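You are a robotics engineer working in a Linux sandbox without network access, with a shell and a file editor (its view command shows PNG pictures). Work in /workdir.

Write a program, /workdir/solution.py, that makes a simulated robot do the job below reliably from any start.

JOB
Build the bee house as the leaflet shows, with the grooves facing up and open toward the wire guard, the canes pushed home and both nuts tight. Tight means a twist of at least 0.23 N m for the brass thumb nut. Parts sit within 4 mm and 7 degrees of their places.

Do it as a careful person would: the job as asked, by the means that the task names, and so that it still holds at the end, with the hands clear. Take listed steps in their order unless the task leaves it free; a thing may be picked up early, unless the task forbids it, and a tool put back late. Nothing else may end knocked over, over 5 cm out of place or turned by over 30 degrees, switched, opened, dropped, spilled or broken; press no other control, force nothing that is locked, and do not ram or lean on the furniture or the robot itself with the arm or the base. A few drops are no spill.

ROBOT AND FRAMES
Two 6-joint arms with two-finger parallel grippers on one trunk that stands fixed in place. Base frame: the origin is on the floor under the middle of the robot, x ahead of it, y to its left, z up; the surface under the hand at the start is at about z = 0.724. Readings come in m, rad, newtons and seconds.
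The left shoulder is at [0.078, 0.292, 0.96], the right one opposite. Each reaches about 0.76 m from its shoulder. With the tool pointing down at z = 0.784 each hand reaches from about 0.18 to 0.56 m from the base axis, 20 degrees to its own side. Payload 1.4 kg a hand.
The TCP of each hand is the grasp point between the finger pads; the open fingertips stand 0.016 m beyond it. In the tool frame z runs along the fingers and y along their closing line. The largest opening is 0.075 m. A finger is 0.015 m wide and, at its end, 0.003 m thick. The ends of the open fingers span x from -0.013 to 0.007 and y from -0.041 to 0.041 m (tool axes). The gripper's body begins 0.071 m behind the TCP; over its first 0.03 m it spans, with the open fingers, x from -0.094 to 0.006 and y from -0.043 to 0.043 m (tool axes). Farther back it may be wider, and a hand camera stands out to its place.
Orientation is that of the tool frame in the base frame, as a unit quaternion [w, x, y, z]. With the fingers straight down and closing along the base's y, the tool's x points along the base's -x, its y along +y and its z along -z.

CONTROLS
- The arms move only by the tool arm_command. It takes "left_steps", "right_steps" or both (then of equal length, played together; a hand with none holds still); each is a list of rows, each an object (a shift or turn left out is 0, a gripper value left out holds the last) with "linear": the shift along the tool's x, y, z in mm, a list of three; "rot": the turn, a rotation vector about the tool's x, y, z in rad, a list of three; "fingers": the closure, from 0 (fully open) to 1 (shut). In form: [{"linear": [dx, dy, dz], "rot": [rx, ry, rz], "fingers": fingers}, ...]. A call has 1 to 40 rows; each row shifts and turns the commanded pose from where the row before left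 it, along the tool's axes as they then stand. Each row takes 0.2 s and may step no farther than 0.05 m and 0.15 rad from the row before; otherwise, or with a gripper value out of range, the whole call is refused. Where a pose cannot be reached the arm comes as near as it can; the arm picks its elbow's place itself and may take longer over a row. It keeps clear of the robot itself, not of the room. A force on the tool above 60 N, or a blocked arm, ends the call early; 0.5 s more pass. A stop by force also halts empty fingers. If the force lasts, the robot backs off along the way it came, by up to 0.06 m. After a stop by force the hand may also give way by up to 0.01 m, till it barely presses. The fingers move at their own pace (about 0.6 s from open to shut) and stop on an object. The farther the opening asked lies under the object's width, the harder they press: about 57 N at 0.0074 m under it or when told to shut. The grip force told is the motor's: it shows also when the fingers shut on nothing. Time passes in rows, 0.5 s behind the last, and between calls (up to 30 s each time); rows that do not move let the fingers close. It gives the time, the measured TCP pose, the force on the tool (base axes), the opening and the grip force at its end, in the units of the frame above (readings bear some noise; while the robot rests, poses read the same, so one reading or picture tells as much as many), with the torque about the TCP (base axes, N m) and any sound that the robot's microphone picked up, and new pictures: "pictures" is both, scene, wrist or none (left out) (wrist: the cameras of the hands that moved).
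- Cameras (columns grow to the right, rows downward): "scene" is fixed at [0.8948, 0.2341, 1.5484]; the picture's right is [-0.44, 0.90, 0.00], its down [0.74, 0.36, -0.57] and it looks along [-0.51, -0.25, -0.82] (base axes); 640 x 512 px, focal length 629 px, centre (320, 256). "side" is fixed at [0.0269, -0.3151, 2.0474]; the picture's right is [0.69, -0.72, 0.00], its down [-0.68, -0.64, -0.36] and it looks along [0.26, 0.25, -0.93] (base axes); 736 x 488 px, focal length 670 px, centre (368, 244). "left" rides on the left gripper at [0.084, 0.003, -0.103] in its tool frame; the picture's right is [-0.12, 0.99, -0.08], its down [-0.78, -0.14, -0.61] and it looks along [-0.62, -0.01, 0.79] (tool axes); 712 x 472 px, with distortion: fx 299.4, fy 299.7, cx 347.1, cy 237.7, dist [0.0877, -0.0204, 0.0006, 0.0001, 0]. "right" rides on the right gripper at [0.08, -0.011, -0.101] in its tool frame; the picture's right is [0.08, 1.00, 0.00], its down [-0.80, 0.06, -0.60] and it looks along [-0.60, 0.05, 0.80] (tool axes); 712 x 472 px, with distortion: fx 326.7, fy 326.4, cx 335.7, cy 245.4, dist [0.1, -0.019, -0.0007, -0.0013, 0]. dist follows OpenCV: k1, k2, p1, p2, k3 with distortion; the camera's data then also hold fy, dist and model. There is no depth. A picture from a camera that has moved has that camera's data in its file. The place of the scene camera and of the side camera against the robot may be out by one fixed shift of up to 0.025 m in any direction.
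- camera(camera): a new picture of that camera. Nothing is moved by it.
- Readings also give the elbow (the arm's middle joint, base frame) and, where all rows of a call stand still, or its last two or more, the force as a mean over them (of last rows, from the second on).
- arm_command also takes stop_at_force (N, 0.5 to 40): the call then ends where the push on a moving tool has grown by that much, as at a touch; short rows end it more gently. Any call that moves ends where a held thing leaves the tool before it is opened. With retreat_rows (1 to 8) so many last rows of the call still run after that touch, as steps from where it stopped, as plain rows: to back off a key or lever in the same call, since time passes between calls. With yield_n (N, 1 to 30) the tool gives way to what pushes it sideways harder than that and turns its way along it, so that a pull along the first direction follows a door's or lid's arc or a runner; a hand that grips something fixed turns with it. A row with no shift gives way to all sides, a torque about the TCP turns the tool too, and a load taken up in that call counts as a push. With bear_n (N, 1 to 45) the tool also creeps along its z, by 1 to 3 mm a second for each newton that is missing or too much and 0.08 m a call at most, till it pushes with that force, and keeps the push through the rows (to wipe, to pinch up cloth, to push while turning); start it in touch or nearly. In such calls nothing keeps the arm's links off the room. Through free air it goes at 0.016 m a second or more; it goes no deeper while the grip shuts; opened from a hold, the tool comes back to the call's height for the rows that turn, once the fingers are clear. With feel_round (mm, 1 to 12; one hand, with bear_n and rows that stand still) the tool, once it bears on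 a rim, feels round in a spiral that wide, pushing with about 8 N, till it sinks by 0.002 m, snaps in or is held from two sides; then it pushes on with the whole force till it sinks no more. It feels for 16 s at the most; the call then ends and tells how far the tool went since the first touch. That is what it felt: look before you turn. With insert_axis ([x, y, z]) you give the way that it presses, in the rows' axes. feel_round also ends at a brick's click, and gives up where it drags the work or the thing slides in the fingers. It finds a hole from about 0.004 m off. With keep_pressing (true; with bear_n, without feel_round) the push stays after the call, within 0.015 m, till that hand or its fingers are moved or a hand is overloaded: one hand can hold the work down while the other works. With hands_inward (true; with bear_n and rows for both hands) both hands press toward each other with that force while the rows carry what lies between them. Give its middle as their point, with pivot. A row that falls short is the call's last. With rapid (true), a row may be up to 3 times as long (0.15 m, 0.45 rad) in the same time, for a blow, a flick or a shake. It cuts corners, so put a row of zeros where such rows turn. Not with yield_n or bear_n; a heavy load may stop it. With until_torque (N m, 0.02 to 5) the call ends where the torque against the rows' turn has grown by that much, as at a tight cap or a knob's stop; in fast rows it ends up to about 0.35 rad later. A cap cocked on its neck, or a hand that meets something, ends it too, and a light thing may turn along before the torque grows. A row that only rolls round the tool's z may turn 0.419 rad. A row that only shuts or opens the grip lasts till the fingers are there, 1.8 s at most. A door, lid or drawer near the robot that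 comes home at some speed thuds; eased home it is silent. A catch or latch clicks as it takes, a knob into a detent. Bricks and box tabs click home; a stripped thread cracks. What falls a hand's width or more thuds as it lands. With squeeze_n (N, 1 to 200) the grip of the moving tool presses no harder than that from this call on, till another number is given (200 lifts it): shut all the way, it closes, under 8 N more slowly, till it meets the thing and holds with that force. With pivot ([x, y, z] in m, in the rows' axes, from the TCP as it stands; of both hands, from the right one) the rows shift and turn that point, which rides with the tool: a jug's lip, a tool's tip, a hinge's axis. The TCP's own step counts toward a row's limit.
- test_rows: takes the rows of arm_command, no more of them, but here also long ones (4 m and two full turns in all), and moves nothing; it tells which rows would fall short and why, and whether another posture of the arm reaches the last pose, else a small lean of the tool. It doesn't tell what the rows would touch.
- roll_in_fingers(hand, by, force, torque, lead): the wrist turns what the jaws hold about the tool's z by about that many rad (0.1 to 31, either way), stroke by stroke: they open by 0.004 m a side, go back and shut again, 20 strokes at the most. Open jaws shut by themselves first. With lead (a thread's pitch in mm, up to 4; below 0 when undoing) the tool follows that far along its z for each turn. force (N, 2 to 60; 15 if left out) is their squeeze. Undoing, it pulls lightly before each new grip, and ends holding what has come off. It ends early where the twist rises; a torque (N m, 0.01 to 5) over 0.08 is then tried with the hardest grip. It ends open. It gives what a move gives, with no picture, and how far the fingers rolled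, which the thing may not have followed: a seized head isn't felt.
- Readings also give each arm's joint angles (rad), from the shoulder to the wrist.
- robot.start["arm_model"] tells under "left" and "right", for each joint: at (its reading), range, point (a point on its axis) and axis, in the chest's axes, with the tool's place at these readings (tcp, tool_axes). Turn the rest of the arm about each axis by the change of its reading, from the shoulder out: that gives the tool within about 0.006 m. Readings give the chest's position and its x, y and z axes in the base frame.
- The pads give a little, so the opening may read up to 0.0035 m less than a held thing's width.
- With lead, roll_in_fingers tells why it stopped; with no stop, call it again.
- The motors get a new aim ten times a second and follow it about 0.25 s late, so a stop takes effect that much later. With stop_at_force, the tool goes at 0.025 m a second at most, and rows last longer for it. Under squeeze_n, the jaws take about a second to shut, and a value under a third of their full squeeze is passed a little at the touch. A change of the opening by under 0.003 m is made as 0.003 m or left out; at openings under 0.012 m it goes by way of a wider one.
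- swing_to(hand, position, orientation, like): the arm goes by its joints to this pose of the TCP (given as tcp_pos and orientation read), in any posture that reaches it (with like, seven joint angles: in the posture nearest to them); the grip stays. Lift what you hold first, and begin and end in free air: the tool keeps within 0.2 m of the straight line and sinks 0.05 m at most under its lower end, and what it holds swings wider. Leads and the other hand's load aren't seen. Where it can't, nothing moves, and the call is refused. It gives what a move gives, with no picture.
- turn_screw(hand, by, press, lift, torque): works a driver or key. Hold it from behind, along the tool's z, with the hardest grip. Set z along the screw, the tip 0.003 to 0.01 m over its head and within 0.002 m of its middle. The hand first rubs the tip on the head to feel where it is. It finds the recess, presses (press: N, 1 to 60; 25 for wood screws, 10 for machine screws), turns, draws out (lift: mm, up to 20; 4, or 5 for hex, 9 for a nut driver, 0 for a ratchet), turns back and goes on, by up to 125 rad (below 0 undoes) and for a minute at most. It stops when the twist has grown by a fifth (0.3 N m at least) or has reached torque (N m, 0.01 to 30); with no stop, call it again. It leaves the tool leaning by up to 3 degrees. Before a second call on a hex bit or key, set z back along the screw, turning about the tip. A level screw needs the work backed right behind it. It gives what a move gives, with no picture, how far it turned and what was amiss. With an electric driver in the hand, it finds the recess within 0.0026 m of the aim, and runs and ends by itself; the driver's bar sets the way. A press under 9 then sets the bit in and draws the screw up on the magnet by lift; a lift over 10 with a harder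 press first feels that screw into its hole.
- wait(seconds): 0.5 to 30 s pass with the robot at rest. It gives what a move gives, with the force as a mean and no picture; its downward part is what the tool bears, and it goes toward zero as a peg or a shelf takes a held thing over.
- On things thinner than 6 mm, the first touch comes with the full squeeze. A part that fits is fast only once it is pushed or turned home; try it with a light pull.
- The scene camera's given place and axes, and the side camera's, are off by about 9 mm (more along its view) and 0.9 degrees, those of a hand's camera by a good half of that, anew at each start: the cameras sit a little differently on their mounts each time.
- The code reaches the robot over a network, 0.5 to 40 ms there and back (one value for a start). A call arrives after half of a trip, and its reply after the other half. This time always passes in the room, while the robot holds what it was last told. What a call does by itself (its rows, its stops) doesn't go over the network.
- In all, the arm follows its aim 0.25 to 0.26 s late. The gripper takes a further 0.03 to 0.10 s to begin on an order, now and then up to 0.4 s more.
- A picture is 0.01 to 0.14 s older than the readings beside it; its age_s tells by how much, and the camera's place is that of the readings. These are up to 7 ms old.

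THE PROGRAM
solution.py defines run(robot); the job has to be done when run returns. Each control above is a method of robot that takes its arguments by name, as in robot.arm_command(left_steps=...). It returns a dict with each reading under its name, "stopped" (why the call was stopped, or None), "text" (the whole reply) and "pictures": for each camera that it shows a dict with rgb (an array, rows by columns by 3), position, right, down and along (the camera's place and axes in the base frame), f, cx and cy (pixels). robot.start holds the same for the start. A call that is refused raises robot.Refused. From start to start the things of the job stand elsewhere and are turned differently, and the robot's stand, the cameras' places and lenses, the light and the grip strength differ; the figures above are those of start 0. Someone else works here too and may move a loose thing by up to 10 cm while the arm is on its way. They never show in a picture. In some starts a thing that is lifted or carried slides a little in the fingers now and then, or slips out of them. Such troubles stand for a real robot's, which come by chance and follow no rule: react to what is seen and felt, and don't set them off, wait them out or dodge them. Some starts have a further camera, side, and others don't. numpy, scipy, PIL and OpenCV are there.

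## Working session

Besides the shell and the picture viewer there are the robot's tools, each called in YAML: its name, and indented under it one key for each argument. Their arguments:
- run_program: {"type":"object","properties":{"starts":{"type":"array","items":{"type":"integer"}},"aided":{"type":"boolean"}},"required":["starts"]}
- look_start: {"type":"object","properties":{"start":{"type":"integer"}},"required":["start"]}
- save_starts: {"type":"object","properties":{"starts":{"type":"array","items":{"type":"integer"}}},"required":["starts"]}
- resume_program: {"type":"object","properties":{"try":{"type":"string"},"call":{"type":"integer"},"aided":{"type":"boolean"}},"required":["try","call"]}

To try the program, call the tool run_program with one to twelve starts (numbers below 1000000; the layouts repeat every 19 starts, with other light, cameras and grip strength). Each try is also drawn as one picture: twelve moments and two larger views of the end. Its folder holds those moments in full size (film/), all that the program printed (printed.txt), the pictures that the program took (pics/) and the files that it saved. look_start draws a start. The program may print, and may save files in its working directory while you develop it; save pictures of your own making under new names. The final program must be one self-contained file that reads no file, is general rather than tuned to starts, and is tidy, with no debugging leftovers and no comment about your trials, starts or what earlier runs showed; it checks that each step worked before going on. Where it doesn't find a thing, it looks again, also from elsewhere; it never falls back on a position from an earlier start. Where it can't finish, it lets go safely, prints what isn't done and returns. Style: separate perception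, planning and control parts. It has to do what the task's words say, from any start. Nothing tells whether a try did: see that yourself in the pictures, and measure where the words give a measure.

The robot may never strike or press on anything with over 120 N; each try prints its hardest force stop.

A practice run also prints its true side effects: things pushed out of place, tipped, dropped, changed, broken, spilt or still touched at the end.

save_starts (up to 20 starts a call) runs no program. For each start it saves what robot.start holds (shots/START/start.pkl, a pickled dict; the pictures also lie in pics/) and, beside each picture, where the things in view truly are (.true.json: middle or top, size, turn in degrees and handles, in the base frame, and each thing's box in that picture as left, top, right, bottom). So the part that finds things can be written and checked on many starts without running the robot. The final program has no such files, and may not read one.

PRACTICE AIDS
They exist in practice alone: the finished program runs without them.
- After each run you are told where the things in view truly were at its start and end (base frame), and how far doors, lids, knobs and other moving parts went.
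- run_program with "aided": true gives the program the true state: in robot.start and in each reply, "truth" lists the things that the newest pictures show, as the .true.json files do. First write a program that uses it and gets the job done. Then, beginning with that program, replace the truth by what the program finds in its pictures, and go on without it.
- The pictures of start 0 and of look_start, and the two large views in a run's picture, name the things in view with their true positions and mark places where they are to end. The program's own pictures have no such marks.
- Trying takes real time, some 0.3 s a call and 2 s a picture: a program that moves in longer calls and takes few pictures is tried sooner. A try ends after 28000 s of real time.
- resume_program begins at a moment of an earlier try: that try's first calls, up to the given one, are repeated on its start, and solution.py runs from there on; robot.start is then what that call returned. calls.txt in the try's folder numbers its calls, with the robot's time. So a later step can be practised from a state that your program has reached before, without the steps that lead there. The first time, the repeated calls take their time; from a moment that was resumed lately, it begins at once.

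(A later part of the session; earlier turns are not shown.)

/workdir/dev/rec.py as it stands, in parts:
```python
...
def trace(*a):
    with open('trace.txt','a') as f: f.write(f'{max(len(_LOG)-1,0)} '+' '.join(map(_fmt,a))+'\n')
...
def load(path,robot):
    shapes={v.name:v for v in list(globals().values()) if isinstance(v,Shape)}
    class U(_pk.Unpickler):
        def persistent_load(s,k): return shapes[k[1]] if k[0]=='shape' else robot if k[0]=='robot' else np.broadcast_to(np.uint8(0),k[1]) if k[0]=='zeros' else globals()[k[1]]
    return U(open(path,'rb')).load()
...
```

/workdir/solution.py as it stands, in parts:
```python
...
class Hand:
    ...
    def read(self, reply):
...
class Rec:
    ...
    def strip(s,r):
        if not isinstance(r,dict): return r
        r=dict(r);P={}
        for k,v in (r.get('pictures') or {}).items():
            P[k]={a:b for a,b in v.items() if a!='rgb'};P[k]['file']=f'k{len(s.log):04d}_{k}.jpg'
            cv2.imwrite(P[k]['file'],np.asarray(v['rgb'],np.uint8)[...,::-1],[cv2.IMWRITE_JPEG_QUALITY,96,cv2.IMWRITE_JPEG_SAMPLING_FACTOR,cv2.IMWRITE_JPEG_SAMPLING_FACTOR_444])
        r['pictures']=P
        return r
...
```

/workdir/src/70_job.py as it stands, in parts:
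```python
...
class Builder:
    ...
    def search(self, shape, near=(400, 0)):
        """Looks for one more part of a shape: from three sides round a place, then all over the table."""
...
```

run_program:
  starts: [189,190,191,192,193,194,195,196]

```text
start 189: the program ran to its end; ended at 1287 s after 489 calls; force stops 0; side effects: none; picture: runs/077_start189/film.png
truly, at the start (base frame, m): bee house floor middle [0.534, -0.028, 0.78], turned -78.0 degrees; pale nest tray middle [0.316, -0.095, 0.725], turned -98.0 degrees; pale nest tray middle [0.364, -0.227, 0.725], turned 1.0 degrees; pale nest tray middle [0.343, 0.372, 0.725], turned -12.0 degrees; dark nest tray middle [0.308, 0.247, 0.725], turned -88.0 degrees; dark nest tray middle [0.327, -0.335, 0.725], turned -70.0 degrees; dark nest tray middle [0.292, 0.071, 0.725], turned -86.0 degrees; cane block middle [0.362, 0.0, 0.729], turned -94.0 degrees; cane block middle [0.342, -0.45, 0.729], turned -19.0 degrees; bamboo cane middle [0.485, 0.399, 0.729], turned -86.0 degrees; bamboo cane middle [0.487, 0.369, 0.729], turned -86.0 degrees; bamboo cane middle [0.489, 0.336, 0.729], turned -86.0 degrees; bamboo cane middle [0.501, 0.285, 0.729], turned -86.0 degrees; short wall middle [0.516, -0.149, 0.768], turned 4.0 degrees; long wall middle [0.518, -0.177, 0.768], turned 4.0 degrees; short wall middle [0.52, -0.205, 0.768], turned 4.0 degrees
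truly, at the end (base frame, m): bee house floor middle [0.38, -0.019, 0.78], turned -93.0 degrees; pale nest tray middle [0.385, 0.016, 0.783], turned -95.0 degrees; pale nest tray middle [0.385, 0.016, 0.751], turned -93.0 degrees; pale nest tray middle [0.385, 0.015, 0.767], turned -93.0 degrees; dark nest tray middle [0.382, -0.053, 0.767], turned -93.0 degrees; dark nest tray middle [0.381, -0.053, 0.751], turned -93.0 degrees; dark nest tray middle [0.381, -0.053, 0.783], turned -92.0 degrees; cane block middle [0.381, -0.053, 0.803], turned -93.0 degrees; cane block middle [0.385, 0.016, 0.803], turned -92.0 degrees; bamboo cane middle [0.376, -0.041, 0.802], turned -92.0 degrees; bamboo cane middle [0.379, 0.004, 0.802], turned -93.0 degrees; bamboo cane middle [0.38, 0.028, 0.803], turned -92.0 degrees; bamboo cane middle [0.375, -0.065, 0.803], turned -93.0 degrees; short wall middle [0.383, -0.019, 0.774], turned -3.0 degrees; long wall middle [0.441, -0.022, 0.774], turned 87.0 degrees; short wall middle [0.387, 0.05, 0.774], turned -3.0 degrees
The bee house is built and both nuts are tight.
real 2799 in calls 2620 calls 490

start 190: the program ran to its end; ended at 1325 s after 496 calls; force stops 0; side effects: none; picture: runs/077_start190/film.png
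truly, at the start (base frame, m): bee house floor middle [0.5, -0.059, 0.787], turned -98.0 degrees; pale nest tray middle [0.316, 0.156, 0.732], turned 76.0 degrees; pale nest tray middle [0.326, -0.199, 0.732], turned -89.0 degrees; pale nest tray middle [0.289, -0.282, 0.732], turned 76.0 degrees; dark nest tray middle [0.363, 0.223, 0.732], turned 82.0 degrees; dark nest tray middle [0.292, -0.373, 0.732], turned -112.0 degrees; dark nest tray middle [0.315, -0.006, 0.732], turned 48.0 degrees; cane block middle [0.321, -0.112, 0.736], turned 90.0 degrees; cane block middle [0.325, 0.085, 0.736], turned -110.0 degrees; bamboo cane middle [0.534, 0.351, 0.736], turned -93.0 degrees; bamboo cane middle [0.532, 0.321, 0.736], turned -93.0 degrees; bamboo cane middle [0.53, 0.287, 0.736], turned -93.0 degrees; bamboo cane middle [0.528, 0.255, 0.736], turned -93.0 degrees; short wall middle [0.496, -0.197, 0.775], turned -3.0 degrees; long wall middle [0.491, -0.281, 0.775], turned -3.0 degrees; short wall middle [0.493, -0.253, 0.775], turned -3.0 degrees
truly, at the end (base frame, m): bee house floor middle [0.389, -0.031, 0.787], turned -89.0 degrees; pale nest tray middle [0.393, 0.003, 0.774], turned -89.0 degrees; pale nest tray middle [0.393, 0.003, 0.758], turned -89.0 degrees; pale nest tray middle [0.392, 0.003, 0.79], turned -90.0 degrees; dark nest tray middle [0.394, -0.066, 0.774], turned -89.0 degrees; dark nest tray middle [0.393, -0.066, 0.79], turned -88.0 degrees; dark nest tray middle [0.393, -0.066, 0.758], turned -89.0 degrees; cane block middle [0.392, 0.003, 0.81], turned -90.0 degrees; cane block middle [0.393, -0.066, 0.81], turned -89.0 degrees; bamboo cane middle [0.386, -0.01, 0.81], turned -90.0 degrees; bamboo cane middle [0.387, -0.079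, 0.81], turned -88.0 degrees; short wall middle [0.392, -0.031, 0.781], turned 1.0 degrees; long wall middle [0.451, -0.031, 0.781], turned 91.0 degrees; short wall middle [0.392, 0.038, 0.781], turned 1.0 degrees; wire guard middle [0.329, -0.032, 0.781], turned 91.0 degrees; short wall middle [0.394, -0.1, 0.781], turned 1.0 degrees
The bee house is built and both nuts are tight.
real 2847 in calls 2653 calls 497

start 191: the program ran to its end; ended at 1422 s after 547 calls; force stops 0; side effects: none; picture: runs/077_start191/film.png
truly, at the start (base frame, m): bee house floor middle [0.513, -0.057, 0.777], turned -103.0 degrees; pale nest tray middle [0.431, 0.32, 0.722], turned -122.0 degrees; pale nest tray middle [0.394, 0.235, 0.722], turned 86.0 degrees; pale nest tray middle [0.297, -0.239, 0.722], turned 82.0 degrees; dark nest tray middle [0.291, -0.161, 0.722], turned 73.0 degrees; dark nest tray middle [0.265, -0.349, 0.722], turned 132.0 degrees; dark nest tray middle [0.367, 0.158, 0.722], turned 89.0 degrees; cane block middle [0.329, 0.079, 0.726], turned -79.0 degrees; cane block middle [0.337, -0.04, 0.726], turned -131.0 degrees; bamboo cane middle [0.634, 0.361, 0.726], turned -104.0 degrees; bamboo cane middle [0.629, 0.33, 0.726], turned -104.0 degrees; bamboo cane middle [0.618, 0.298, 0.726], turned -104.0 degrees; bamboo cane middle [0.611, 0.267, 0.726], turned -104.0 degrees; short wall middle [0.498, -0.171, 0.765], turned -14.0 degrees; long wall middle [0.491, -0.199, 0.765], turned -14.0 degrees; short wall middle [0.484, -0.226, 0.765], turned -14.0 degrees
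truly, at the end (base frame, m): bee house floor middle [0.379, -0.015, 0.777], turned -88.0 degrees; pale nest tray middle [0.382, 0.019, 0.748], turned -88.0 degrees; pale nest tray middle [0.381, 0.019, 0.764], turned -89.0 degrees; pale nest tray middle [0.381, 0.02, 0.78], turned -89.0 degrees; dark nest tray middle [0.384, -0.049, 0.764], turned -88.0 degrees; dark nest tray middle [0.383, -0.049, 0.78], turned -87.0 degrees; dark nest tray middle [0.384, -0.05, 0.748], turned -88.0 degrees; cane block middle [0.382, 0.02, 0.8], turned -89.0 degrees; cane block middle [0.384, -0.049, 0.8], turned -87.0 degrees; bamboo cane middle [0.379, -0.062, 0.799], turned -87.0 degrees; bamboo cane middle [0.377, -0.037, 0.799], turned -86.0 degrees; bamboo cane middle [0.376, 0.007, 0.799], turned -90.0 degrees; bamboo cane middle [0.375, 0.032, 0.799], turned -89.0 degrees; short wall middle [0.385, -0.083, 0.771], turned 2.0 degrees; long wall middle [0.441, -0.013, 0.771], turned 92.0 degrees; short wall middle [0.381, 0.054, 0.771], turned 2.0 degrees
The bee house is built and both nuts are tight.
real 3074 in calls 2882 calls 548

start 192: the program ran to its end; ended at 1328 s after 515 calls; force stops 0; side effects: none; picture: runs/077_start192/film.png
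truly, at the start (base frame, m): bee house floor middle [0.516, 0.009, 0.782], turned -80.0 degrees; pale nest tray middle [0.346, -0.227, 0.727], turned 95.0 degrees; pale nest tray middle [0.349, -0.127, 0.727], turned -167.0 degrees; pale nest tray middle [0.318, 0.066, 0.727], turned 104.0 degrees; dark nest tray middle [0.336, 0.239, 0.727], turned -116.0 degrees; dark nest tray middle [0.381, -0.301, 0.727], turned 96.0 degrees; dark nest tray middle [0.311, 0.346, 0.727], turned 106.0 degrees; cane block middle [0.37, 0.149, 0.731], turned -93.0 degrees; cane block middle [0.321, -0.027, 0.731], turned -101.0 degrees; bamboo cane middle [0.49, 0.431, 0.731], turned -85.0 degrees; bamboo cane middle [0.493, 0.401, 0.731], turned -85.0 degrees; bamboo cane middle [0.496, 0.367, 0.731], turned -85.0 degrees; bamboo cane middle [0.499, 0.335, 0.731], turned -85.0 degrees; short wall middle [0.537, -0.116, 0.77], turned 5.0 degrees; long wall middle [0.539, -0.144, 0.77], turned 5.0 degrees; short wall middle [0.542, -0.172, 0.77], turned 5.0 degrees
truly, at the end (base frame, m): bee house floor middle [0.388, -0.004, 0.782], turned -87.0 degrees; pale nest tray middle [0.389, 0.03, 0.785], turned -88.0 degrees; pale nest tray middle [0.389, 0.031, 0.753], turned -87.0 degrees; pale nest tray middle [0.389, 0.03, 0.769], turned -88.0 degrees; dark nest tray middle [0.393, -0.039, 0.753], turned -87.0 degrees; dark nest tray middle [0.393, -0.038, 0.769], turned -86.0 degrees; dark nest tray middle [0.393, -0.038, 0.785], turned -86.0 degrees; cane block middle [0.389, 0.031, 0.805], turned -87.0 degrees; cane block middle [0.393, -0.038, 0.805], turned -86.0 degrees; bamboo cane middle [0.382, 0.042, 0.804], turned -88.0 degrees; bamboo cane middle [0.388, -0.051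, 0.804], turned -86.0 degrees; bamboo cane middle [0.386, -0.026, 0.804], turned -86.0 degrees; bamboo cane middle [0.383, 0.018, 0.804], turned -88.0 degrees; short wall middle [0.388, 0.065, 0.776], turned 3.0 degrees; long wall middle [0.449, -0.001, 0.776], turned 93.0 degrees; short wall middle [0.395, -0.073, 0.776], turned 3.0 degrees
The bee house is built and both nuts are tight.
real 2881 in calls 2694 calls 516

start 193: the program ran to its end; ended at 1399 s after 507 calls; force stops 0; side effects: none; picture: runs/077_start193/film.png
truly, at the start (base frame, m): bee house floor middle [0.468, -0.051, 0.788], turned -102.0 degrees; pale nest tray middle [0.29, 0.017, 0.733], turned -105.0 degrees; pale nest tray middle [0.263, -0.381, 0.733], turned 35.0 degrees; pale nest tray middle [0.272, 0.133, 0.733], turned -127.0 degrees; dark nest tray middle [0.322, 0.234, 0.733], turned 146.0 degrees; dark nest tray middle [0.273, -0.195, 0.733], turned 106.0 degrees; dark nest tray middle [0.247, -0.282, 0.733], turned -106.0 degrees; cane block middle [0.282, 0.388, 0.737], turned -102.0 degrees; cane block middle [0.241, -0.082, 0.737], turned 21.0 degrees; bamboo cane middle [0.475, 0.379, 0.737], turned -91.0 degrees; bamboo cane middle [0.474, 0.349, 0.737], turned -91.0 degrees; bamboo cane middle [0.473, 0.315, 0.737], turned -91.0 degrees; bamboo cane middle [0.461, 0.268, 0.737], turned -92.0 degrees; short wall middle [0.457, -0.17, 0.776], turned -1.0 degrees; long wall middle [0.455, -0.254, 0.776], turned -1.0 degrees; short wall middle [0.455, -0.226, 0.776], turned -1.0 degrees
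truly, at the end (base frame, m): bee house floor middle [0.385, -0.019, 0.788], turned -90.0 degrees; pale nest tray middle [0.389, 0.016, 0.759], turned -90.0 degrees; pale nest tray middle [0.388, 0.016, 0.791], turned -91.0 degrees; pale nest tray middle [0.389, 0.016, 0.775], turned -90.0 degrees; dark nest tray middle [0.389, -0.053, 0.759], turned -90.0 degrees; dark nest tray middle [0.389, -0.053, 0.791], turned -88.0 degrees; dark nest tray middle [0.389, -0.053, 0.775], turned -90.0 degrees; cane block middle [0.389, 0.016, 0.811], turned -90.0 degrees; cane block middle [0.389, -0.053, 0.811], turned -88.0 degrees; bamboo cane middle [0.382, 0.004, 0.811], turned -91.0 degrees; bamboo cane middle [0.384, -0.066, 0.811], turned -88.0 degrees; bamboo cane middle [0.383, -0.041, 0.811], turned -88.0 degrees; bamboo cane middle [0.383, 0.028, 0.811], turned -90.0 degrees; short wall middle [0.389, -0.018, 0.782], turned 0.0 degrees; long wall middle [0.447, -0.018, 0.782], turned 90.0 degrees; short wall middle [0.389, 0.051, 0.782], turned 0.0 degrees
The bee house is built and both nuts are tight.
real 2898 in calls 2679 calls 508

start 194: the program ran to its end; ended at 1375 s after 506 calls; force stops 0; side effects: none; picture: runs/077_start194/film.png
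truly, at the start (base frame, m): bee house floor middle [0.515, -0.153, 0.785], turned 69.0 degrees; pale nest tray middle [0.278, -0.396, 0.73], turned 12.0 degrees; pale nest tray middle [0.332, -0.164, 0.73], turned 64.0 degrees; pale nest tray middle [0.407, 0.264, 0.73], turned 124.0 degrees; dark nest tray middle [0.342, -0.08, 0.73], turned 90.0 degrees; dark nest tray middle [0.225, -0.514, 0.73], turned 1.0 degrees; dark nest tray middle [0.311, -0.271, 0.73], turned -76.0 degrees; cane block middle [0.384, 0.022, 0.734], turned 79.0 degrees; cane block middle [0.384, 0.117, 0.734], turned 78.0 degrees; bamboo cane middle [0.614, 0.233, 0.734], turned -103.0 degrees; bamboo cane middle [0.588, 0.208, 0.734], turned -103.0 degrees; bamboo cane middle [0.6, 0.171, 0.734], turned -103.0 degrees; bamboo cane middle [0.597, 0.139, 0.734], turned -104.0 degrees; short wall middle [0.484, -0.301, 0.773], turned -13.0 degrees; long wall middle [0.465, -0.382, 0.773], turned -13.0 degrees; short wall middle [0.471, -0.355, 0.773], turned -13.0 degrees
truly, at the end (base frame, m): bee house floor middle [0.355, -0.028, 0.785], turned -95.0 degrees; pale nest tray middle [0.362, 0.006, 0.756], turned -95.0 degrees; pale nest tray middle [0.362, 0.006, 0.772], turned -94.0 degrees; pale nest tray middle [0.362, 0.006, 0.788], turned -95.0 degrees; dark nest tray middle [0.356, -0.062, 0.772], turned -95.0 degrees; dark nest tray middle [0.356, -0.063, 0.756], turned -95.0 degrees; dark nest tray middle [0.356, -0.063, 0.788], turned -97.0 degrees; cane block middle [0.363, 0.007, 0.808], turned -95.0 degrees; cane block middle [0.356, -0.063, 0.808], turned -96.0 degrees; bamboo cane middle [0.351, -0.05, 0.808], turned -95.0 degrees; bamboo cane middle [0.358, 0.02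, 0.808], turned -95.0 degrees; bamboo cane middle [0.355, -0.005, 0.808], turned -95.0 degrees; bamboo cane middle [0.349, -0.075, 0.808], turned -95.0 degrees; short wall middle [0.352, -0.097, 0.779], turned -5.0 degrees; long wall middle [0.417, -0.034, 0.779], turned 85.0 degrees; short wall middle [0.359, -0.028, 0.779], turned -5.0 degrees
The bee house is built and both nuts are tight.
real 3110 in calls 2885 calls 507

start 195: the program ran to its end; ended at 1449 s after 521 calls; force stops 0; side effects: none; picture: runs/077_start195/film.png
truly, at the start (base frame, m): bee house floor middle [0.431, -0.012, 0.778], turned 13.0 degrees; pale nest tray middle [0.282, -0.048, 0.723], turned 114.0 degrees; pale nest tray middle [0.241, -0.338, 0.723], turned 0.0 degrees; pale nest tray middle [0.225, 0.132, 0.723], turned -87.0 degrees; dark nest tray middle [0.229, 0.346, 0.723], turned -41.0 degrees; dark nest tray middle [0.261, -0.166, 0.723], turned 89.0 degrees; dark nest tray middle [0.384, -0.275, 0.723], turned -83.0 degrees; cane block middle [0.265, 0.062, 0.727], turned -95.0 degrees; cane block middle [0.228, 0.206, 0.727], turned -71.0 degrees; bamboo cane middle [0.414, 0.436, 0.727], turned -86.0 degrees; bamboo cane middle [0.416, 0.406, 0.727], turned -86.0 degrees; bamboo cane middle [0.425, 0.372, 0.727], turned -86.0 degrees; bamboo cane middle [0.421, 0.34, 0.727], turned -86.0 degrees; short wall middle [0.449, -0.112, 0.766], turned 4.0 degrees; long wall middle [0.451, -0.14, 0.766], turned 4.0 degrees; short wall middle [0.453, -0.168, 0.766], turned 4.0 degrees
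truly, at the end (base frame, m): bee house floor middle [0.367, -0.011, 0.778], turned -87.0 degrees; pale nest tray middle [0.369, 0.024, 0.765], turned -87.0 degrees; pale nest tray middle [0.369, 0.024, 0.749], turned -88.0 degrees; pale nest tray middle [0.369, 0.024, 0.781], turned -88.0 degrees; dark nest tray middle [0.373, -0.044, 0.781], turned -87.0 degrees; dark nest tray middle [0.373, -0.045, 0.765], turned -88.0 degrees; dark nest tray middle [0.373, -0.045, 0.749], turned -87.0 degrees; cane block middle [0.369, 0.024, 0.801], turned -88.0 degrees; cane block middle [0.373, -0.045, 0.801], turned -87.0 degrees; bamboo cane middle [0.366, -0.032, 0.8], turned -87.0 degrees; bamboo cane middle [0.363, 0.012, 0.8], turned -89.0 degrees; bamboo cane middle [0.368, -0.057, 0.8], turned -87.0 degrees; bamboo cane middle [0.362, 0.036, 0.801], turned -88.0 degrees; short wall middle [0.371, -0.01, 0.772], turned 3.0 degrees; long wall middle [0.429, -0.007, 0.772], turned 93.0 degrees; short wall middle [0.367, 0.058, 0.772], turned 3.0 degrees
The bee house is built and both nuts are tight.
real 3137 in calls 2907 calls 522

start 196: the program ran to its end; ended at 1384 s after 520 calls; force stops 0; side effects: none; picture: runs/077_start196/film.png
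truly, at the start (base frame, m): bee house floor middle [0.522, 0.023, 0.778], turned -71.0 degrees; pale nest tray middle [0.371, -0.38, 0.723], turned 68.0 degrees; pale nest tray middle [0.334, -0.137, 0.723], turned -100.0 degrees; pale nest tray middle [0.373, -0.062, 0.723], turned -86.0 degrees; dark nest tray middle [0.356, 0.044, 0.723], turned 24.0 degrees; dark nest tray middle [0.33, 0.343, 0.723], turned 105.0 degrees; dark nest tray middle [0.359, -0.26, 0.723], turned -91.0 degrees; cane block middle [0.325, 0.183, 0.727], turned 106.0 degrees; cane block middle [0.632, 0.351, 0.727], turned -178.0 degrees; bamboo cane middle [0.466, 0.451, 0.727], turned -82.0 degrees; bamboo cane middle [0.47, 0.421, 0.727], turned -82.0 degrees; bamboo cane middle [0.475, 0.387, 0.727], turned -82.0 degrees; bamboo cane middle [0.49, 0.358, 0.727], turned -82.0 degrees; short wall middle [0.54, -0.093, 0.766], turned 8.0 degrees; long wall middle [0.552, -0.177, 0.766], turned -172.0 degrees; short wall middle [0.548, -0.149, 0.766], turned 8.0 degrees
truly, at the end (base frame, m): bee house floor middle [0.371, 0.0, 0.778], turned -86.0 degrees; pale nest tray middle [0.372, 0.034, 0.781], turned -87.0 degrees; pale nest tray middle [0.373, 0.034, 0.765], turned -85.0 degrees; pale nest tray middle [0.372, 0.035, 0.749], turned -86.0 degrees; dark nest tray middle [0.377, -0.035, 0.749], turned -86.0 degrees; dark nest tray middle [0.378, -0.034, 0.781], turned -85.0 degrees; dark nest tray middle [0.377, -0.034, 0.765], turned -86.0 degrees; cane block middle [0.372, 0.034, 0.801], turned -86.0 degrees; cane block middle [0.378, -0.035, 0.801], turned -86.0 degrees; bamboo cane middle [0.365, 0.045, 0.801], turned -86.0 degrees; bamboo cane middle [0.371, -0.023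, 0.801], turned -86.0 degrees; bamboo cane middle [0.367, 0.02, 0.801], turned -86.0 degrees; bamboo cane middle [0.372, -0.048, 0.801], turned -86.0 degrees; short wall middle [0.375, 0.0, 0.772], turned 4.0 degrees; long wall middle [0.433, 0.004, 0.772], turned -86.0 degrees; short wall middle [0.37, 0.069, 0.772], turned 4.0 degrees
The bee house is built and both nuts are tight.
real 3046 in calls 2836 calls 521
```

```bash
cd /workdir && ./sm 077 | sed 's/ f1//g; s/| [0-9]*:/|/g' && ls runs/077_start194/film | tail -4 && python3 - <<'E'
import cv2
im=cv2.imread('runs/077_start194/film.png');print(im.shape)
E
```

```text
077_start189 |PTr |DTr |PTl |DTl(9) |DTr |PTr(7) |DTl(9) |DTr |CBr f2 |CBr |drag |Cl P |Cl P |Cl P |Cl(6) P |drag |SWr |SWr |SWr |WGr f2 P |LWr |Rl |Nl |Nl f2 371:N9=0.05 387:N1=0.37 448:N9=0.02 458:N1=0.38 472:N1=0.15 478:N1=0.13 484:N1=0.17
077_start190 |DTr |PTr f2 |PTr(7) |DTl(8) |DTr |PTr(9) |PTr |DTl(inf) shove |DTr f2 |CBr f2 |CBr(8) |CBr |drag |Cl P |Cl P |Cl P |Cl P |drag |SWr |SWr |SWr |WGr P |LWr |Rl(8) |Rl |Nl f3 |Nl 395:N9=0.08 407:N1=0.40 466:N9=-0.01 482:N1=0.45 491:N1=0.42
077_start191 |PTl |DTl(9) |DTr |PTl(9) |PTr f3 |DTr(9) |DTr |PTr(9) |PTl f2 |DTr(9) |DTr |CBr |CBl(8) 
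   !!154 the cane block is turned otherwise than planned |CBr |drag |Cl P |Cl P |Cl(7) P |Cl(8) P |drag |SWr |SWr |SWr |WGr |LWr |Rr(5) |Nl f2 |Nl 411:N9=0.01 431:N1=0.28 437:N1=0.19 493:N8=0.06 510:N1=0.08 524:N1=0.37 535:N1=0.07 542:N1=0.08
077_start192 |PTl |DTl |PTl(9) |PTl |DTr(9) |DTr |PTr(9) |PTl |DTl(9) |DTr |CBl f2 |CBr f3 |drag |Cl P |Cl P |Cl P |Cl P |drag |SWr |SWr |SWr |WGr |LWr |Rl |Nl |Nl f3 388:N8=0.02 405:N1=0.02 420:N1=0.44 481:N9=0.02 494:N1=0.41 505:N1=0.17 510:N1=0.38
077_start193 |PTr(8) |DTl(10) f2 |PTr(9) |PTl f2 |DTr(9) |DTr |DTr(11) |DTr |PTr(14) |PTl |CBr |CBl(8) |CBl |drag |Cl P |Cl P |Cl P |Cl P |drag |SWr |SWr |SWr |WGr P |LWr |Rl |Nl |Nl(9) |Nr 408:N9=0.00 421:N1=0.40 482:N9=0.02 492:N1=0.37 502:N1=0.42
077_start194 |PTr |DTr |PTr |DTr |PTr |DTr(9) 
   !!73 the dark tray has been moved |DTr(9) |DTr |CBr |CBr |drag |drag |Cl P |Cl P |Cl P |Cl(8) P |drag |SWr |SWr |SWr P |WGr P |LWr |Rr 
   !!272 the right hand was held up |Rr f4 |Nl |Nl(12) |Nr 396:N9=0.01 408:N1=0.09 416:N1=0.14 477:N9=0.05 490:N1=0.36 501:N1=0.46
077_start195 |PTr |DTr 
   !!24 the dark tray has been moved |DTr |DTr |PTr f3 |PTl(10) |PTl |DTl(10) |DTl |CBr |CBl(9) |CBl f2 |drag |Cl P |Cl P |Cl P |Cl(5) P |drag |SWr |SWr |SWr |WGr |LWr P |Rl(7) |Rl |Nl f2 |Nl(9) |Nl 417:N9=0.01 431:N1=0.40 492:N9=0.01 504:N1=0.41 516:N1=0.40
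077_start196 |PTl |DTr |DTr |PTl |PTr(9) |PTl |DTl(9) |DTr |CBl(8) |CBl |CBl(inf) pick |CBr |drag 
   !!156 the floor has been moved |drag |Cl P |Cl P |Cl P |Cl(5) P |drag |SWr |SWr |SWr |WGr P |LWr P |Rl |Nl |Nl 388:N8=0.00 405:N1=0.05 420:N1=0.43 476:N8=0.03 493:N1=0.07 504:N1=0.40 515:N1=0.38
08_815s.png
09_1008s.png
10_1182s.png
11_1375s.png
(1000, 1280, 3)
```

View /workdir/runs/077_start194/film.png

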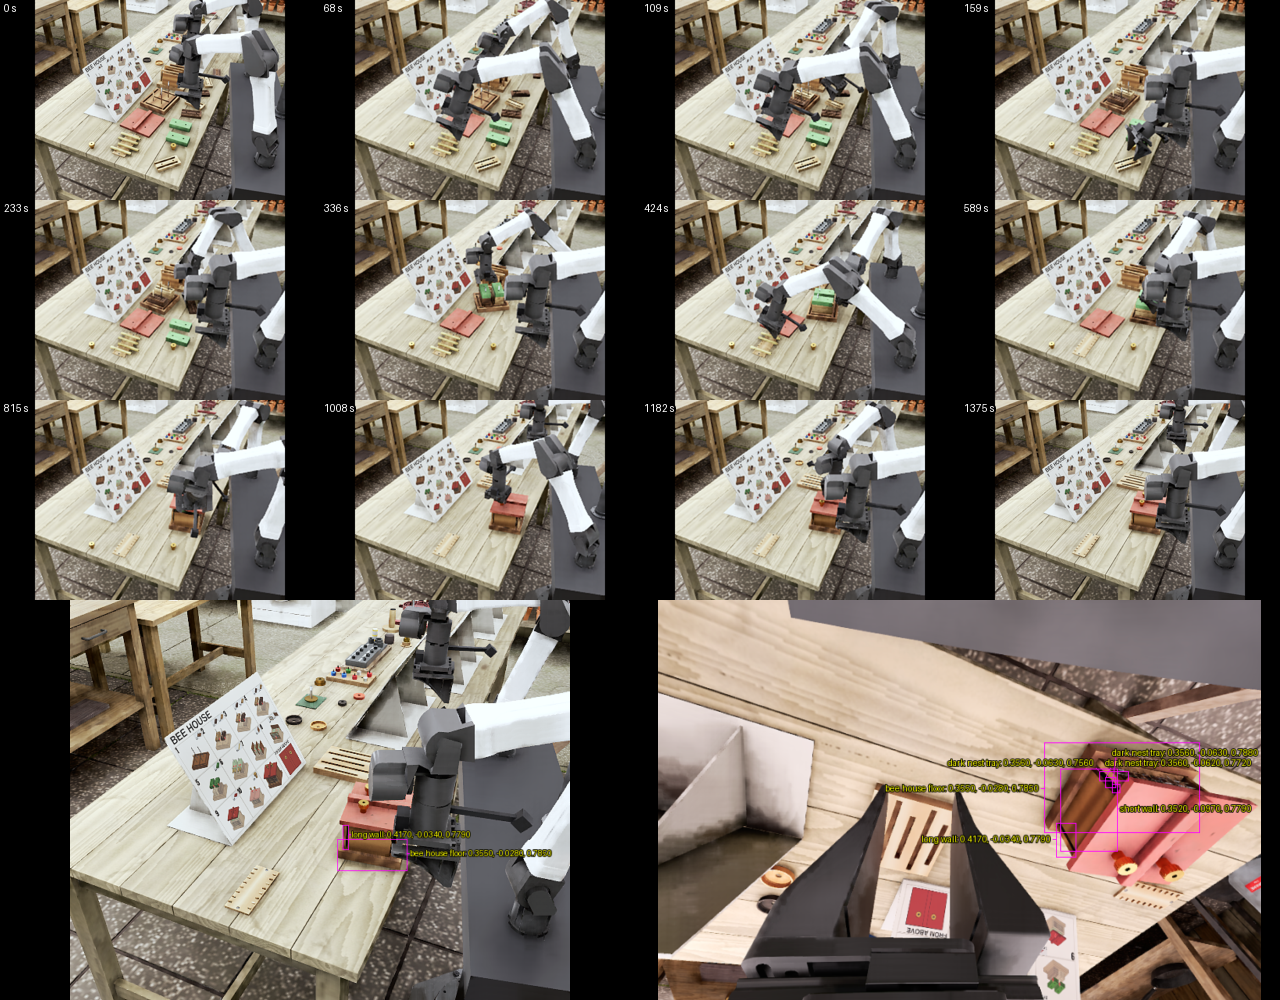

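```bash
cd /workdir && cat > tmp/nuts.py <<'E'
import sys,glob,numpy as np
for d in sorted(sum([glob.glob(f'/workdir/runs/{a}*') for a in sys.argv[1:]],[])):
    S=[];free=[];last=None
    import os
    starts=sorted(int(f.split('state')[1][:-4]) for f in glob.glob(d+'/state*.pkl'))
    for l in open(d+'/trace.txt'):
        w=l.split()
        if len(w)<3: continue
        if w[1]=='nut': S.append([max(s for s in starts if s<=int(w[0])),w[2][0],float(w[4]),[]])
        if w[1]=='turned':
            (S[-1][3] if w[2]=='True' else free).append(float(w[4]))
    out=''
    for s,h,g,t in S:
        if s!=last: out+=f' | {h}';last=s
        if t and max(t)>0.15: out+=f' {max(t):.2f}'.replace('0.','.')+('v' if t[-1]<max(t)-.05 else '')
    if S: print(d[-3:],f'free {np.mean(free):.3f}±{np.std(free):.3f}',out)
E
python3 tmp/nuts.py 075 077
```

```text
181 free 0.026±0.027  | r .42 | l .40 | r .38
182 free 0.029±0.021  | r .39 | r .37 | r .37
183 free 0.029±0.029  | r .38 | l .40 | r .42
184 free 0.019±0.027  | l .49 | r .39 | l .57
185 free 0.020±0.024  | r .36 | l .25v .32v .32v | r .26v .32v .30v
187 free 0.023±0.019  | r .34v .25v .25v .27v .28v .25v .30v | r .37 | r .30v .38
189 free 0.031±0.023  | r .37 | l .38 | r .35v .25v .35v
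190 free 0.043±0.027  | r .40 | r .45 | r .42
191 free 0.026±0.034  | l .33 .34v | r .37 | l .31v .34v
192 free 0.025±0.035  | l .44 | r .41 | l .35v .38
193 free 0.018±0.029  | r .40 | l .37 | r .42
194 free 0.019±0.022  | l .31v .34v | r .36 | l .46
195 free 0.026±0.022  | l .40 | r .41 | l .40
196 free 0.020±0.015  | l .43 | r .40 | l .38
```

```bash
cd /workdir && cat > tmp/snd.py <<'E'
import sys,glob,pickle,re,collections
for d in sorted(sum([glob.glob(f'/workdir/runs/{a}*') for a in sys.argv[1:]],[])):
    L=pickle.load(open(d+'/rec.pkl','rb'))
    for i,(n,kw,r) in enumerate(L):
        t=r.get('text','') if isinstance(r,dict) else ''
        m=[l for l in t.split('\n') if re.search('sound|heard|crack|thud|click|microphone',l,re.I)]
        if m or r.get('stopped'): print(d[-3:],i,[x[:90] for x in m],str(r.get('stopped'))[:90])
E
python3 tmp/snd.py 075 077 | head -40; cat src/10_geometry.py
```

```text
182 156 [] stopped in row 5 (right hand): the held thing left the tool; the commanded pose is now the
182 217 [] stopped in row 10 (right hand): the held thing left the tool; the commanded pose is now th
183 298 [] stopped in row 5 (left hand): the held thing left the tool; the commanded pose is now the 
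184 208 [] stopped in row 7 (right hand): the held thing left the tool; the commanded pose is now the
194 272 [] stopped in row 5 (right hand): the held thing left the tool; the commanded pose is now the
"""Builds the bee house of the leaflet with two arms and their wrist cameras.

Lengths are in millimetres, poses are 4 x 4 matrices in the base frame, joint
angles are in radians and all other angles in degrees.
"""
import contextlib
import copy
import itertools
from dataclasses import dataclass
from functools import cached_property

import cv2
import numpy as np
from scipy import ndimage
from scipy.spatial import ConvexHull
from scipy.spatial.transform import Rotation


# =============================================================================
# Geometry: poses and the kinematics of the arms
# =============================================================================

X, Y, Z = np.eye(3)
DOWN = np.diag([-1.0, 1.0, -1.0, 1.0])


def rigid(rotation, position):
    rotation, position = np.asarray(rotation, float), np.asarray(position, float)
    result = np.zeros(np.broadcast_shapes(rotation.shape[:-2], position.shape[:-1]) + (4, 4))
    result[..., :3, :3], result[..., :3, 3], result[..., 3, 3] = rotation, position, 1.0
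    return result


def shift(x=0.0, y=0.0, z=0.0):
    return rigid(np.eye(3), np.stack(np.broadcast_arrays(x, y, z), -1))


def spin(axis, radians):
    """Rotation about the x (0), y (1) or z (2) axis."""
    result = np.zeros(np.shape(radians) + (4, 4))
    i, j = (axis + 1) % 3, (axis + 2) % 3
    result[..., axis, axis] = result[..., 3, 3] = 1.0
    result[..., i, i] = result[..., j, j] = np.cos(radians)
    result[..., j, i], result[..., i, j] = np.sin(radians), -np.sin(radians)
    return result


def pose(x=0.0, y=0.0, z=0.0, yaw=0.0, tilt=0.0, lean=0.0):
    """A pose that is turned about z, leans about its x and has its nose tilted up."""
    return shift(x, y, z) @ spin(2, np.radians(yaw)) @ spin(0, np.radians(lean)) @ spin(1, -np.radians(tilt))


def coordinates(frame):
    """The six arguments of pose() that give this pose."""
    yaw = np.arctan2(-frame[..., 0, 1], frame[..., 1, 1])
    tilt = np.arctan2(frame[..., 2, 0], frame[..., 2, 2])
    lean = np.arcsin(np.clip(frame[..., 2, 1], -1, 1))
    return np.concatenate([frame[..., :3, 3], np.degrees(np.stack([yaw, tilt, lean], -1))], -1)


def inverse(frame):
    back = np.swapaxes(frame[..., :3, :3], -1, -2)
    return rigid(back, -(back @ frame[..., :3, 3:])[..., 0])


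def rotate(frame, vectors):
    return np.asarray(vectors, float) @ np.swapaxes(frame[..., :3, :3], -1, -2)


def transform(frame, points):
    points = np.asarray(points, float)
    origin = frame[..., :3, 3] if points.ndim == 1 else frame[..., None, :3, 3]
    return rotate(frame, points) + origin


def twist(step):
    """The pose given by a shift and a rotation vector."""
    return rigid(Rotation.from_rotvec(step[..., 3:]).as_matrix(), step[..., :3])


def untwist(frame):
    return np.concatenate([frame[..., :3, 3], Rotation.from_matrix(frame[..., :3, :3]).as_rotvec()], -1)


def norm(vectors):
    return np.linalg.norm(vectors, axis=-1)


def unit(vectors):
    return vectors / np.maximum(norm(vectors), 1e-9)[..., None]


def dot(a, b):
    return np.sum(a * b, axis=-1)


def wrap(degrees):
    return (degrees + 180.0) % 360.0 - 180.0


def straight(start, end, step=10.0):
    """Poses along the straight way from one pose to another, both included."""
    move = untwist(inverse(start) @ end)
    count = int(max(norm(move[:3]), 200 * norm(move[3:])) / step) + 2
    return start @ twist(np.outer(np.linspace(0, 1, count), move))


class Placed:
    """Something with a pose; while it is attached to a parent, it moves with it."""

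    def __init__(self, frame):
        self.local, self.parent = frame, None

    @property
    def pose(self):
        return self.parent.pose @ self.local if self.parent else self.local

    @pose.setter
    def pose(self, frame):
        self.local = inverse(self.parent.pose) @ frame if self.parent else frame

    def attach(self, parent):
        frame, self.parent = self.pose, parent
        self.pose = twist(untwist(frame))


class Kinematics:
    """One arm: what its joint readings mean, and where its tool truly is for them."""

    LOW = np.array([-2.583, -1.535, 0.035, -1.535, 0.035, -2.059])
    HIGH = np.array([3.019, 2.059, 3.054, 1.535, 3.106, 2.059])
    UPPER_ARM, FOREARM, WRIST, HAND = 264.0, (245.0, 60.0), 74.0, (166.3, -44.0)
    TOOL_AXES = spin(1, np.pi / 2)
    # The errors, six of each: joint offsets, joint sag per N m, twist of the shoulder, twist of the camera.
    USUAL = np.r_[0, 0.003, -0.007, 0, 0, 0, 0, 0.0007, 0.0013, 0.013, 0.023, 0, 0, 0, 0, 0, -0.013, 0, np.zeros(6)]
    SPREAD = np.r_[0.02, 0.012, 0.012, 0.05, 0.04, 0.05, 1e-6, 0.0005, 0.0005, 0.003, 0.005, 1e-6,
                   4, 4, 4, 0.007, 0.008, 1e-6, 4, 4, 4, 0.006, 0.006, 0.006]

    def __init__(self, side):
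        self.sign = 1 if side == "right" else -1
        self.base = np.array([60.0, -300.0 * self.sign, 960.0])
        self.errors = self.USUAL.copy()
        self.bracket = np.eye(4)

    def links(self, joints):
        """The frames of the six joints and of the tool."""
        q, sign = np.moveaxis(joints, -1, 0), self.sign
        steps = [shift(*self.base) @ spin(2, sign * q[0]),
                 shift(20) @ spin(1, q[1]),
                 shift(z=self.UPPER_ARM) @ spin(1, q[2] - np.pi / 2),
                 shift(self.FOREARM[0], 0, self.FOREARM[1]) @ spin(1, q[3]),
                 shift(self.WRIST) @ spin(2, sign * (np.pi / 2 - q[4])),
                 spin(0, sign * q[5]),
                 shift(self.HAND[0], 0, self.HAND[1]) @ self.TOOL_AXES]
        return list(itertools.accumulate(steps, np.matmul))

    def nominal_tool(self, joints):
        return self.links(joints)[-1]

    def nominal_joints(self, tool):
        """Joint angles for a tool pose, with the elbow up; the arm is stretched where it is too far."""
        wrist = transform(tool, [self.HAND[1], 0, -self.HAND[0]]) - self.base
        azimuth = np.arctan2(wrist[..., 1], wrist[..., 0])
        local = spin(2, -azimuth) @ tool
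        sweep = np.arcsin(np.clip(local[..., 1, 2], -1, 1))
        pitch = np.arctan2(-local[..., 2, 2], local[..., 0, 2])
        reach = norm(wrist[..., :2]) - 20 - self.WRIST * np.cos(pitch)
        height = wrist[..., 2] + self.WRIST * np.sin(pitch)
        upper, fore = self.UPPER_ARM, np.hypot(*self.FOREARM)
        bend = np.arccos(np.clip((reach ** 2 + height ** 2 - upper ** 2 - fore ** 2) / (2 * upper * fore), -1, 0.999))
        shoulder = np.arctan2(reach, height) - np.arctan2(fore * np.sin(bend), upper + fore * np.cos(bend))
        elbow = bend + np.arctan2(self.FOREARM[1], self.FOREARM[0])
        rest = spin(2, -sweep) @ spin(1, -pitch) @ local @ self.TOOL_AXES.T
        roll = np.arctan2(rest[..., 2, 1], rest[..., 1, 1])
        return np.stack([self.sign * azimuth, shoulder, elbow, pitch - shoulder - elbow + np.pi / 2,
                         np.pi / 2 - self.sign * sweep, self.sign * roll], -1)

    def gravity(self, joints):
        """The torque of the arm's weight at each joint (N m)."""
        links = self.links(joints)
        masses = [(1, 1.47, (0, 0, 132)), (2, 0.98, (122, 0, 30)), (3, 0.47, (37, 0, 0)), (5, 1.0, (50, 0, -3))]
        axes = [(2, self.sign), (1, 1), (1, 1), (1, 1), (2, -self.sign), (0, self.sign)]
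        torques = []
        for joint, (axis, sign) in enumerate(axes):
            lever = sum(mass * (transform(links[link], centre) - links[joint][..., :3, 3])
                        for link, mass, centre in masses if link >= joint)
            torques.append(sign * dot(links[joint][..., :3, axis], np.cross(lever, -0.00981 * Z)))
        return np.stack(torques, -1)

    def torques(self, joints, force):
        """The torque at each joint (N m) that makes the fingertips push with a force."""
        nudged = joints[..., None, :] + np.r_[np.zeros((1, 6)), 1e-3 * np.eye(6)]
        tips = transform(self.nominal_tool(nudged), 12 * Z)
        return (tips[..., 1:, :] - tips[..., :1, :]) @ force

    def joint_error(self, joints, errors):
        return errors[..., :6] + errors[..., 6:12] * self.gravity(joints)

    def seat(self, errors):
        return shift(*self.base) @ twist(errors[..., 12:18]) @ shift(*-self.base)

    def tool(self, joints, errors=None):
        errors = self.errors if errors is None else errors
        return self.seat(errors) @ self.nominal_tool(joints + self.joint_error(joints, errors))

    def mount(self, errors=None):
        """The camera's pose in the tool frame."""
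        errors = self.errors if errors is None else errors
        return rigid(np.eye(3), errors[..., 18:21]) @ self.bracket @ twist(errors[..., 18:] * [0, 0, 0, 1, 1, 1])

    def joints(self, tool):
        """The joint readings at which the tool truly has this pose."""
        true = self.nominal_joints(inverse(self.seat(self.errors)) @ tool)
        return true - self.joint_error(true - self.errors[:6], self.errors)

    def margin(self, joints):
        """The least distance of any joint, as read or as it truly is, from its limit or of the elbow from straight."""
        both = np.array([joints, joints + 1.2 * self.errors[:6]])
        room = np.minimum(both - self.LOW, self.HIGH - both).min((0, -1))
        return np.minimum(room, 0.5 * (joints[..., 2] - 0.45))
```

```bash
cd /workdir && ./mk && cat > tmp/lint.py <<'E'
import ast,re,collections
s=open('/workdir/solution.py').read();t=ast.parse(s)
loads=collections.Counter(n.id for n in ast.walk(t) if isinstance(n,ast.Name) and isinstance(n.ctx,ast.Load))
attrs=collections.Counter(n.attr for n in ast.walk(t) if isinstance(n,ast.Attribute) and isinstance(n.ctx,ast.Load))
for n in ast.walk(t):
    if isinstance(n,(ast.FunctionDef,ast.ClassDef)) and not n.name.startswith('__') and not loads[n.name] and not attrs[n.name]: print('unused def',n.name,n.lineno)
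    if isinstance(n,ast.Attribute) and isinstance(n.ctx,ast.Store) and not attrs[n.attr]: print('unused attr',n.attr,n.lineno)
    if isinstance(n,ast.FunctionDef):
        L={m.id for m in ast.walk(n) if isinstance(m,ast.Name) and isinstance(m.ctx,ast.Load)}
        for m in ast.walk(n):
            if isinstance(m,ast.Name) and isinstance(m.ctx,ast.Store) and m.id not in L and m.id!='_': print('unused local',n.name,m.id,m.lineno)
        for a in n.args.args:
            if a.arg not in L and a.arg!='self': print('unused arg',n.name,a.arg)
        if not ast.get_docstring(n) and n.end_lineno-n.lineno>=9 and n.name!='__init__': print('nodoc',n.name,n.end_lineno-n.lineno)
for n in t.body:
    if isinstance(n,ast.Assign):
        for m in ast.walk(n):
            if isinstance(m,ast.Name) and isinstance(m.ctx,ast.Store) and not loads[m.id]: print('unused global',m.id)
    if isinstance(n,(ast.Import,ast.ImportFrom)):
        for a in n.names:
            if not loads[a.asname or a.name]: print('unused import',a.name)
W=[len(l) for l in s.split('\n')];print('lines>120',sum(w>120 for w in W),'max',max(W))
print([l.strip() for l in s.split('\n') if '#' in l and '====' not in l])
E
python3 tmp/lint.py; sed -n '1,150p' src/20_shapes.py
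```

```text
2436 solution.py
unused def wrap 97
nodoc floor_shape 12
nodoc layer_shape 13
nodoc nut_shape 10
nodoc improve 33
nodoc gather_points 12
nodoc improve 32
nodoc read 10
nodoc pick 11
nodoc build 9
lines>120 33 max 135
['# Geometry: poses and the kinematics of the arms', '# The errors, six of each: joint offsets, joint sag per N m, twist of the shoulder, twist of the camera.', '# Shapes: the parts of the kit and the gripper', 'self.luck = luck  # the share of its edges that a picture may confirm by chance', '# Perception: pictures, edge fitting and searching', "# Perception: calibration of both arms from the room's texture", '# Perception: the things on the table', '# How far a thing may be from where it is thought to be (mm and degrees, in its own frame).', "# Planning: the leaflet's steps, grasps and free paths", '# Where the house should stand (x, y, yaw) so that the hands reach it from the step with this part on.', '# Control: the hands', '# Control: the job', 'PATIENCE = 7  # setbacks that one step may have', 'FREE_TURNS = 4.5  # turns that a nut surely runs before it meets the roof', 'TIGHT = 0.36  # N m as the wrist reads it, with room for the friction of its joint']


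# =============================================================================
# Shapes: the parts of the kit and the gripper
# =============================================================================

CORNERS = np.array(list(itertools.product((0, 1), repeat=3)))
ENDS = [1, 2]
FACES = [(0, 1, 3, 2), (4, 6, 7, 5), (0, 4, 5, 1), (2, 3, 7, 6), (0, 2, 6, 4), (1, 5, 7, 3)]


def corners(low, high):
    return np.where(CORNERS, high, low).astype(float)


def face_planes(solids):
    """The outward planes of solids that are given by their eight corners."""
    faces = solids[..., FACES, :]
    normal = unit(np.cross(faces[..., 2, :] - faces[..., 0, :], faces[..., 3, :] - faces[..., 1, :]))
    middle = faces.mean(-2)
    normal *= np.sign(dot(normal, middle - solids.mean(-2, keepdims=True)))[..., None]
    return np.concatenate([normal, -dot(normal, middle)[..., None]], -1)


class Shape:
    """What a part looks like and where it is solid, in a frame under its middle with x toward its back.

    Each edge sample has a point, a tangent, the normals of the faces that meet there, the direction
    of its darker side, a radius if it is the outline of a round bar, its length and a weight.
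    """

    EDGE = np.dtype([(name, float, 3) for name in ("point", "tangent", "face", "other", "dark")]
                    + [(name, float) for name in ("radius", "length", "weight")])

    def __init__(self, name, level, symmetry=1, hue=(0, 0), luck=0.6):
        self.name, self.level, self.symmetry, self.hue = name, level, symmetry, hue
        self.luck = luck  # the share of its edges that a picture may confirm by chance
        self.rests = [np.eye(4)]
        self.edges = np.zeros(0, self.EDGE)
        self.boxes = np.zeros((0, 2, 3))
        self.solids = np.zeros((0, 8, 3))

    def add(self, points, **fields):
        edges = np.zeros(len(points), self.EDGE)
        edges["point"] = points
        for name, value in fields.items():
            edges[name] = value
        self.edges = np.concatenate([self.edges, edges])

    def line(self, start, end, face=0.0, other=0.0, dark=0.0, radius=0.0, weight=1.0):
        start, end = np.array(start, float), np.array(end, float)
        length = norm(end - start)
        count = int(np.ceil(length / 3.7))
        points = start + np.outer((np.arange(count) + 0.5) / count, end - start)
        self.add(points, tangent=unit(end - start), face=face, other=other, dark=dark, radius=radius,
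                 length=length / count, weight=weight)

    def ring(self, centre, radius, face, hole=True, weight=1.0):
        angles = np.linspace(0, 2 * np.pi, 16, endpoint=False)
        across = np.roll(face, 1)
        outward = np.outer(np.cos(angles), across) + np.outer(np.sin(angles), np.cross(face, across))
        self.add(centre + radius * outward, tangent=np.cross(face, outward), face=face,
                 other=0.0 if hole else outward, dark=-outward * hole, length=radius * np.pi / 8, weight=weight)

    def pit(self, x0, x1, y0, y1, z, open_front=False):
        self.line((x0, y0, z), (x1, y0, z), Z, dark=Y)
        self.line((x0, y1, z), (x1, y1, z), Z, dark=-Y)
        self.line((x1, y0, z), (x1, y1, z), Z, dark=-X)
        if not open_front:
            self.line((x0, y0, z), (x0, y1, z), Z, dark=X)

    def bulk(self, low, high, round_axes=0.0):
        middle, half = np.add(low, high) / 2, np.subtract(high, low) / 2 * (1 - 0.3 * np.asarray(round_axes))
        self.boxes = np.concatenate([self.boxes, [[low, high]]])
        self.solids = np.concatenate([self.solids, [corners(middle - half, middle + half)]])

    def box(self, low, high, foot=0.4):
        self.bulk(low, high)
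        points = corners(low, high)
        for i, j in itertools.combinations(range(8), 2):
            shared = np.flatnonzero(CORNERS[i] == CORNERS[j])
            weight = foot if CORNERS[j, 2] == 0 else 1.0
            if len(shared) == 2 and weight:
                face, other = (np.eye(3)[axis] * (2 * CORNERS[i, axis] - 1) for axis in shared)
                self.line(points[i], points[j], face, other, weight=weight)

    def bar(self, start, end, radius, weight=1.0):
        across = 1 - np.abs(unit(np.subtract(end, start)))
        self.bulk(start - radius * across, end + radius * across, across)
        for side in (-1, 1):
            self.line(start, end, radius=side * radius, weight=weight)

    def may_lie(self, *leans):
        """Adds the poses in which the shape rests when it has fallen: on both its ends, then leaning so."""
        for turn in [pose(tilt=90), pose(tilt=-90), *pose(lean=np.array(leans))]:
            points = transform(turn, corners(*self.bounds))
            self.rests.append(shift(*-points.mean(0)[:2], -points[:, 2].min()) @ turn)

    @cached_property
    def bounds(self):
        return np.array([self.boxes[:, 0].min(0), self.boxes[:, 1].max(0)])

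    @cached_property
    def planes(self):
        return face_planes(self.solids)

    @cached_property
    def weight(self):
        """In newtons, if it is made of wood."""
        return 6e-6 * np.diff(self.boxes, axis=1).prod(-1).sum()

    @cached_property
    def half_turn(self):
        """The move that turns the shape round within its own outline."""
        return pose(self.bounds[:, 0].sum(), yaw=180)


DECK, DOWEL_TOP, THREAD_TOP, ROD_TOP, ROD_X, ROD_Y = 26.0, 96.0, 120.0, 126.0, 25.0, 34.5
SIDE_SLOT, FRONT_SLOT, BACK_SLOT = 69.0, -64.0, 58.0
SLOT_DEPTH, STACK_TOP, WALL_TOP, BORE_Y, BORE_Z, BORE_DEPTH = 14.0, 98.0, 102.0, 12.4, 12.0, 94.0


def floor_shape():
    shape = Shape("floor", DECK)
    shape.box((-78, -83, 0), (71, 83, DECK))
    for y in (-SIDE_SLOT, 0, SIDE_SLOT):
        shape.pit(-50.3, 50.3, y - 4.3, y + 4.3, DECK)
    for x in (FRONT_SLOT, BACK_SLOT):
        shape.pit(x - 4.3, x + 4.3, -73.3, 73.3, DECK)
    for y in (-ROD_Y, ROD_Y):
        shape.bar((-ROD_X, y, DECK), (-ROD_X, y, DOWEL_TOP - 2), 2.95)
        shape.bar((ROD_X, y, DECK), (ROD_X, y, ROD_TOP - 24), 2.5)
        shape.bar((ROD_X, y, ROD_TOP - 24), (ROD_X, y, THREAD_TOP), 2.9)
        shape.bar((ROD_X, y, THREAD_TOP), (ROD_X, y, ROD_TOP), 2.4)
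    return shape


def layer_shape(name, height, grooves=(), hue=(0, 0)):
    shape = Shape(name, height, hue=hue)
    shape.box((-49.9, -22.45, 0), (49.9, 22.45, height))
    shape.may_lie(90, -90, *[180] * bool(grooves))
    for x in (-ROD_X, ROD_X):
        shape.ring((x, 0, height), 3.4, Z, weight=2.0)
        shape.ring((x, 0, 0), 3.4, -Z, weight=2.0)
    for (inner, outer, end), side in itertools.product(grooves, (-1, 1)):
        shape.pit(-49.9, end, *sorted((side * inner, side * outer)), height, open_front=True)
    if grooves:
        point = shape.edges["point"]
        gaps = [(np.abs(point[:, 1]) > inner - 1) & (np.abs(point[:, 1]) < outer + 1) for inner, outer, _ in grooves]
        shape.edges = shape.edges[~(np.any(gaps, 0) & (point[:, 0] < -49.8) & (point[:, 2] == height))]
```

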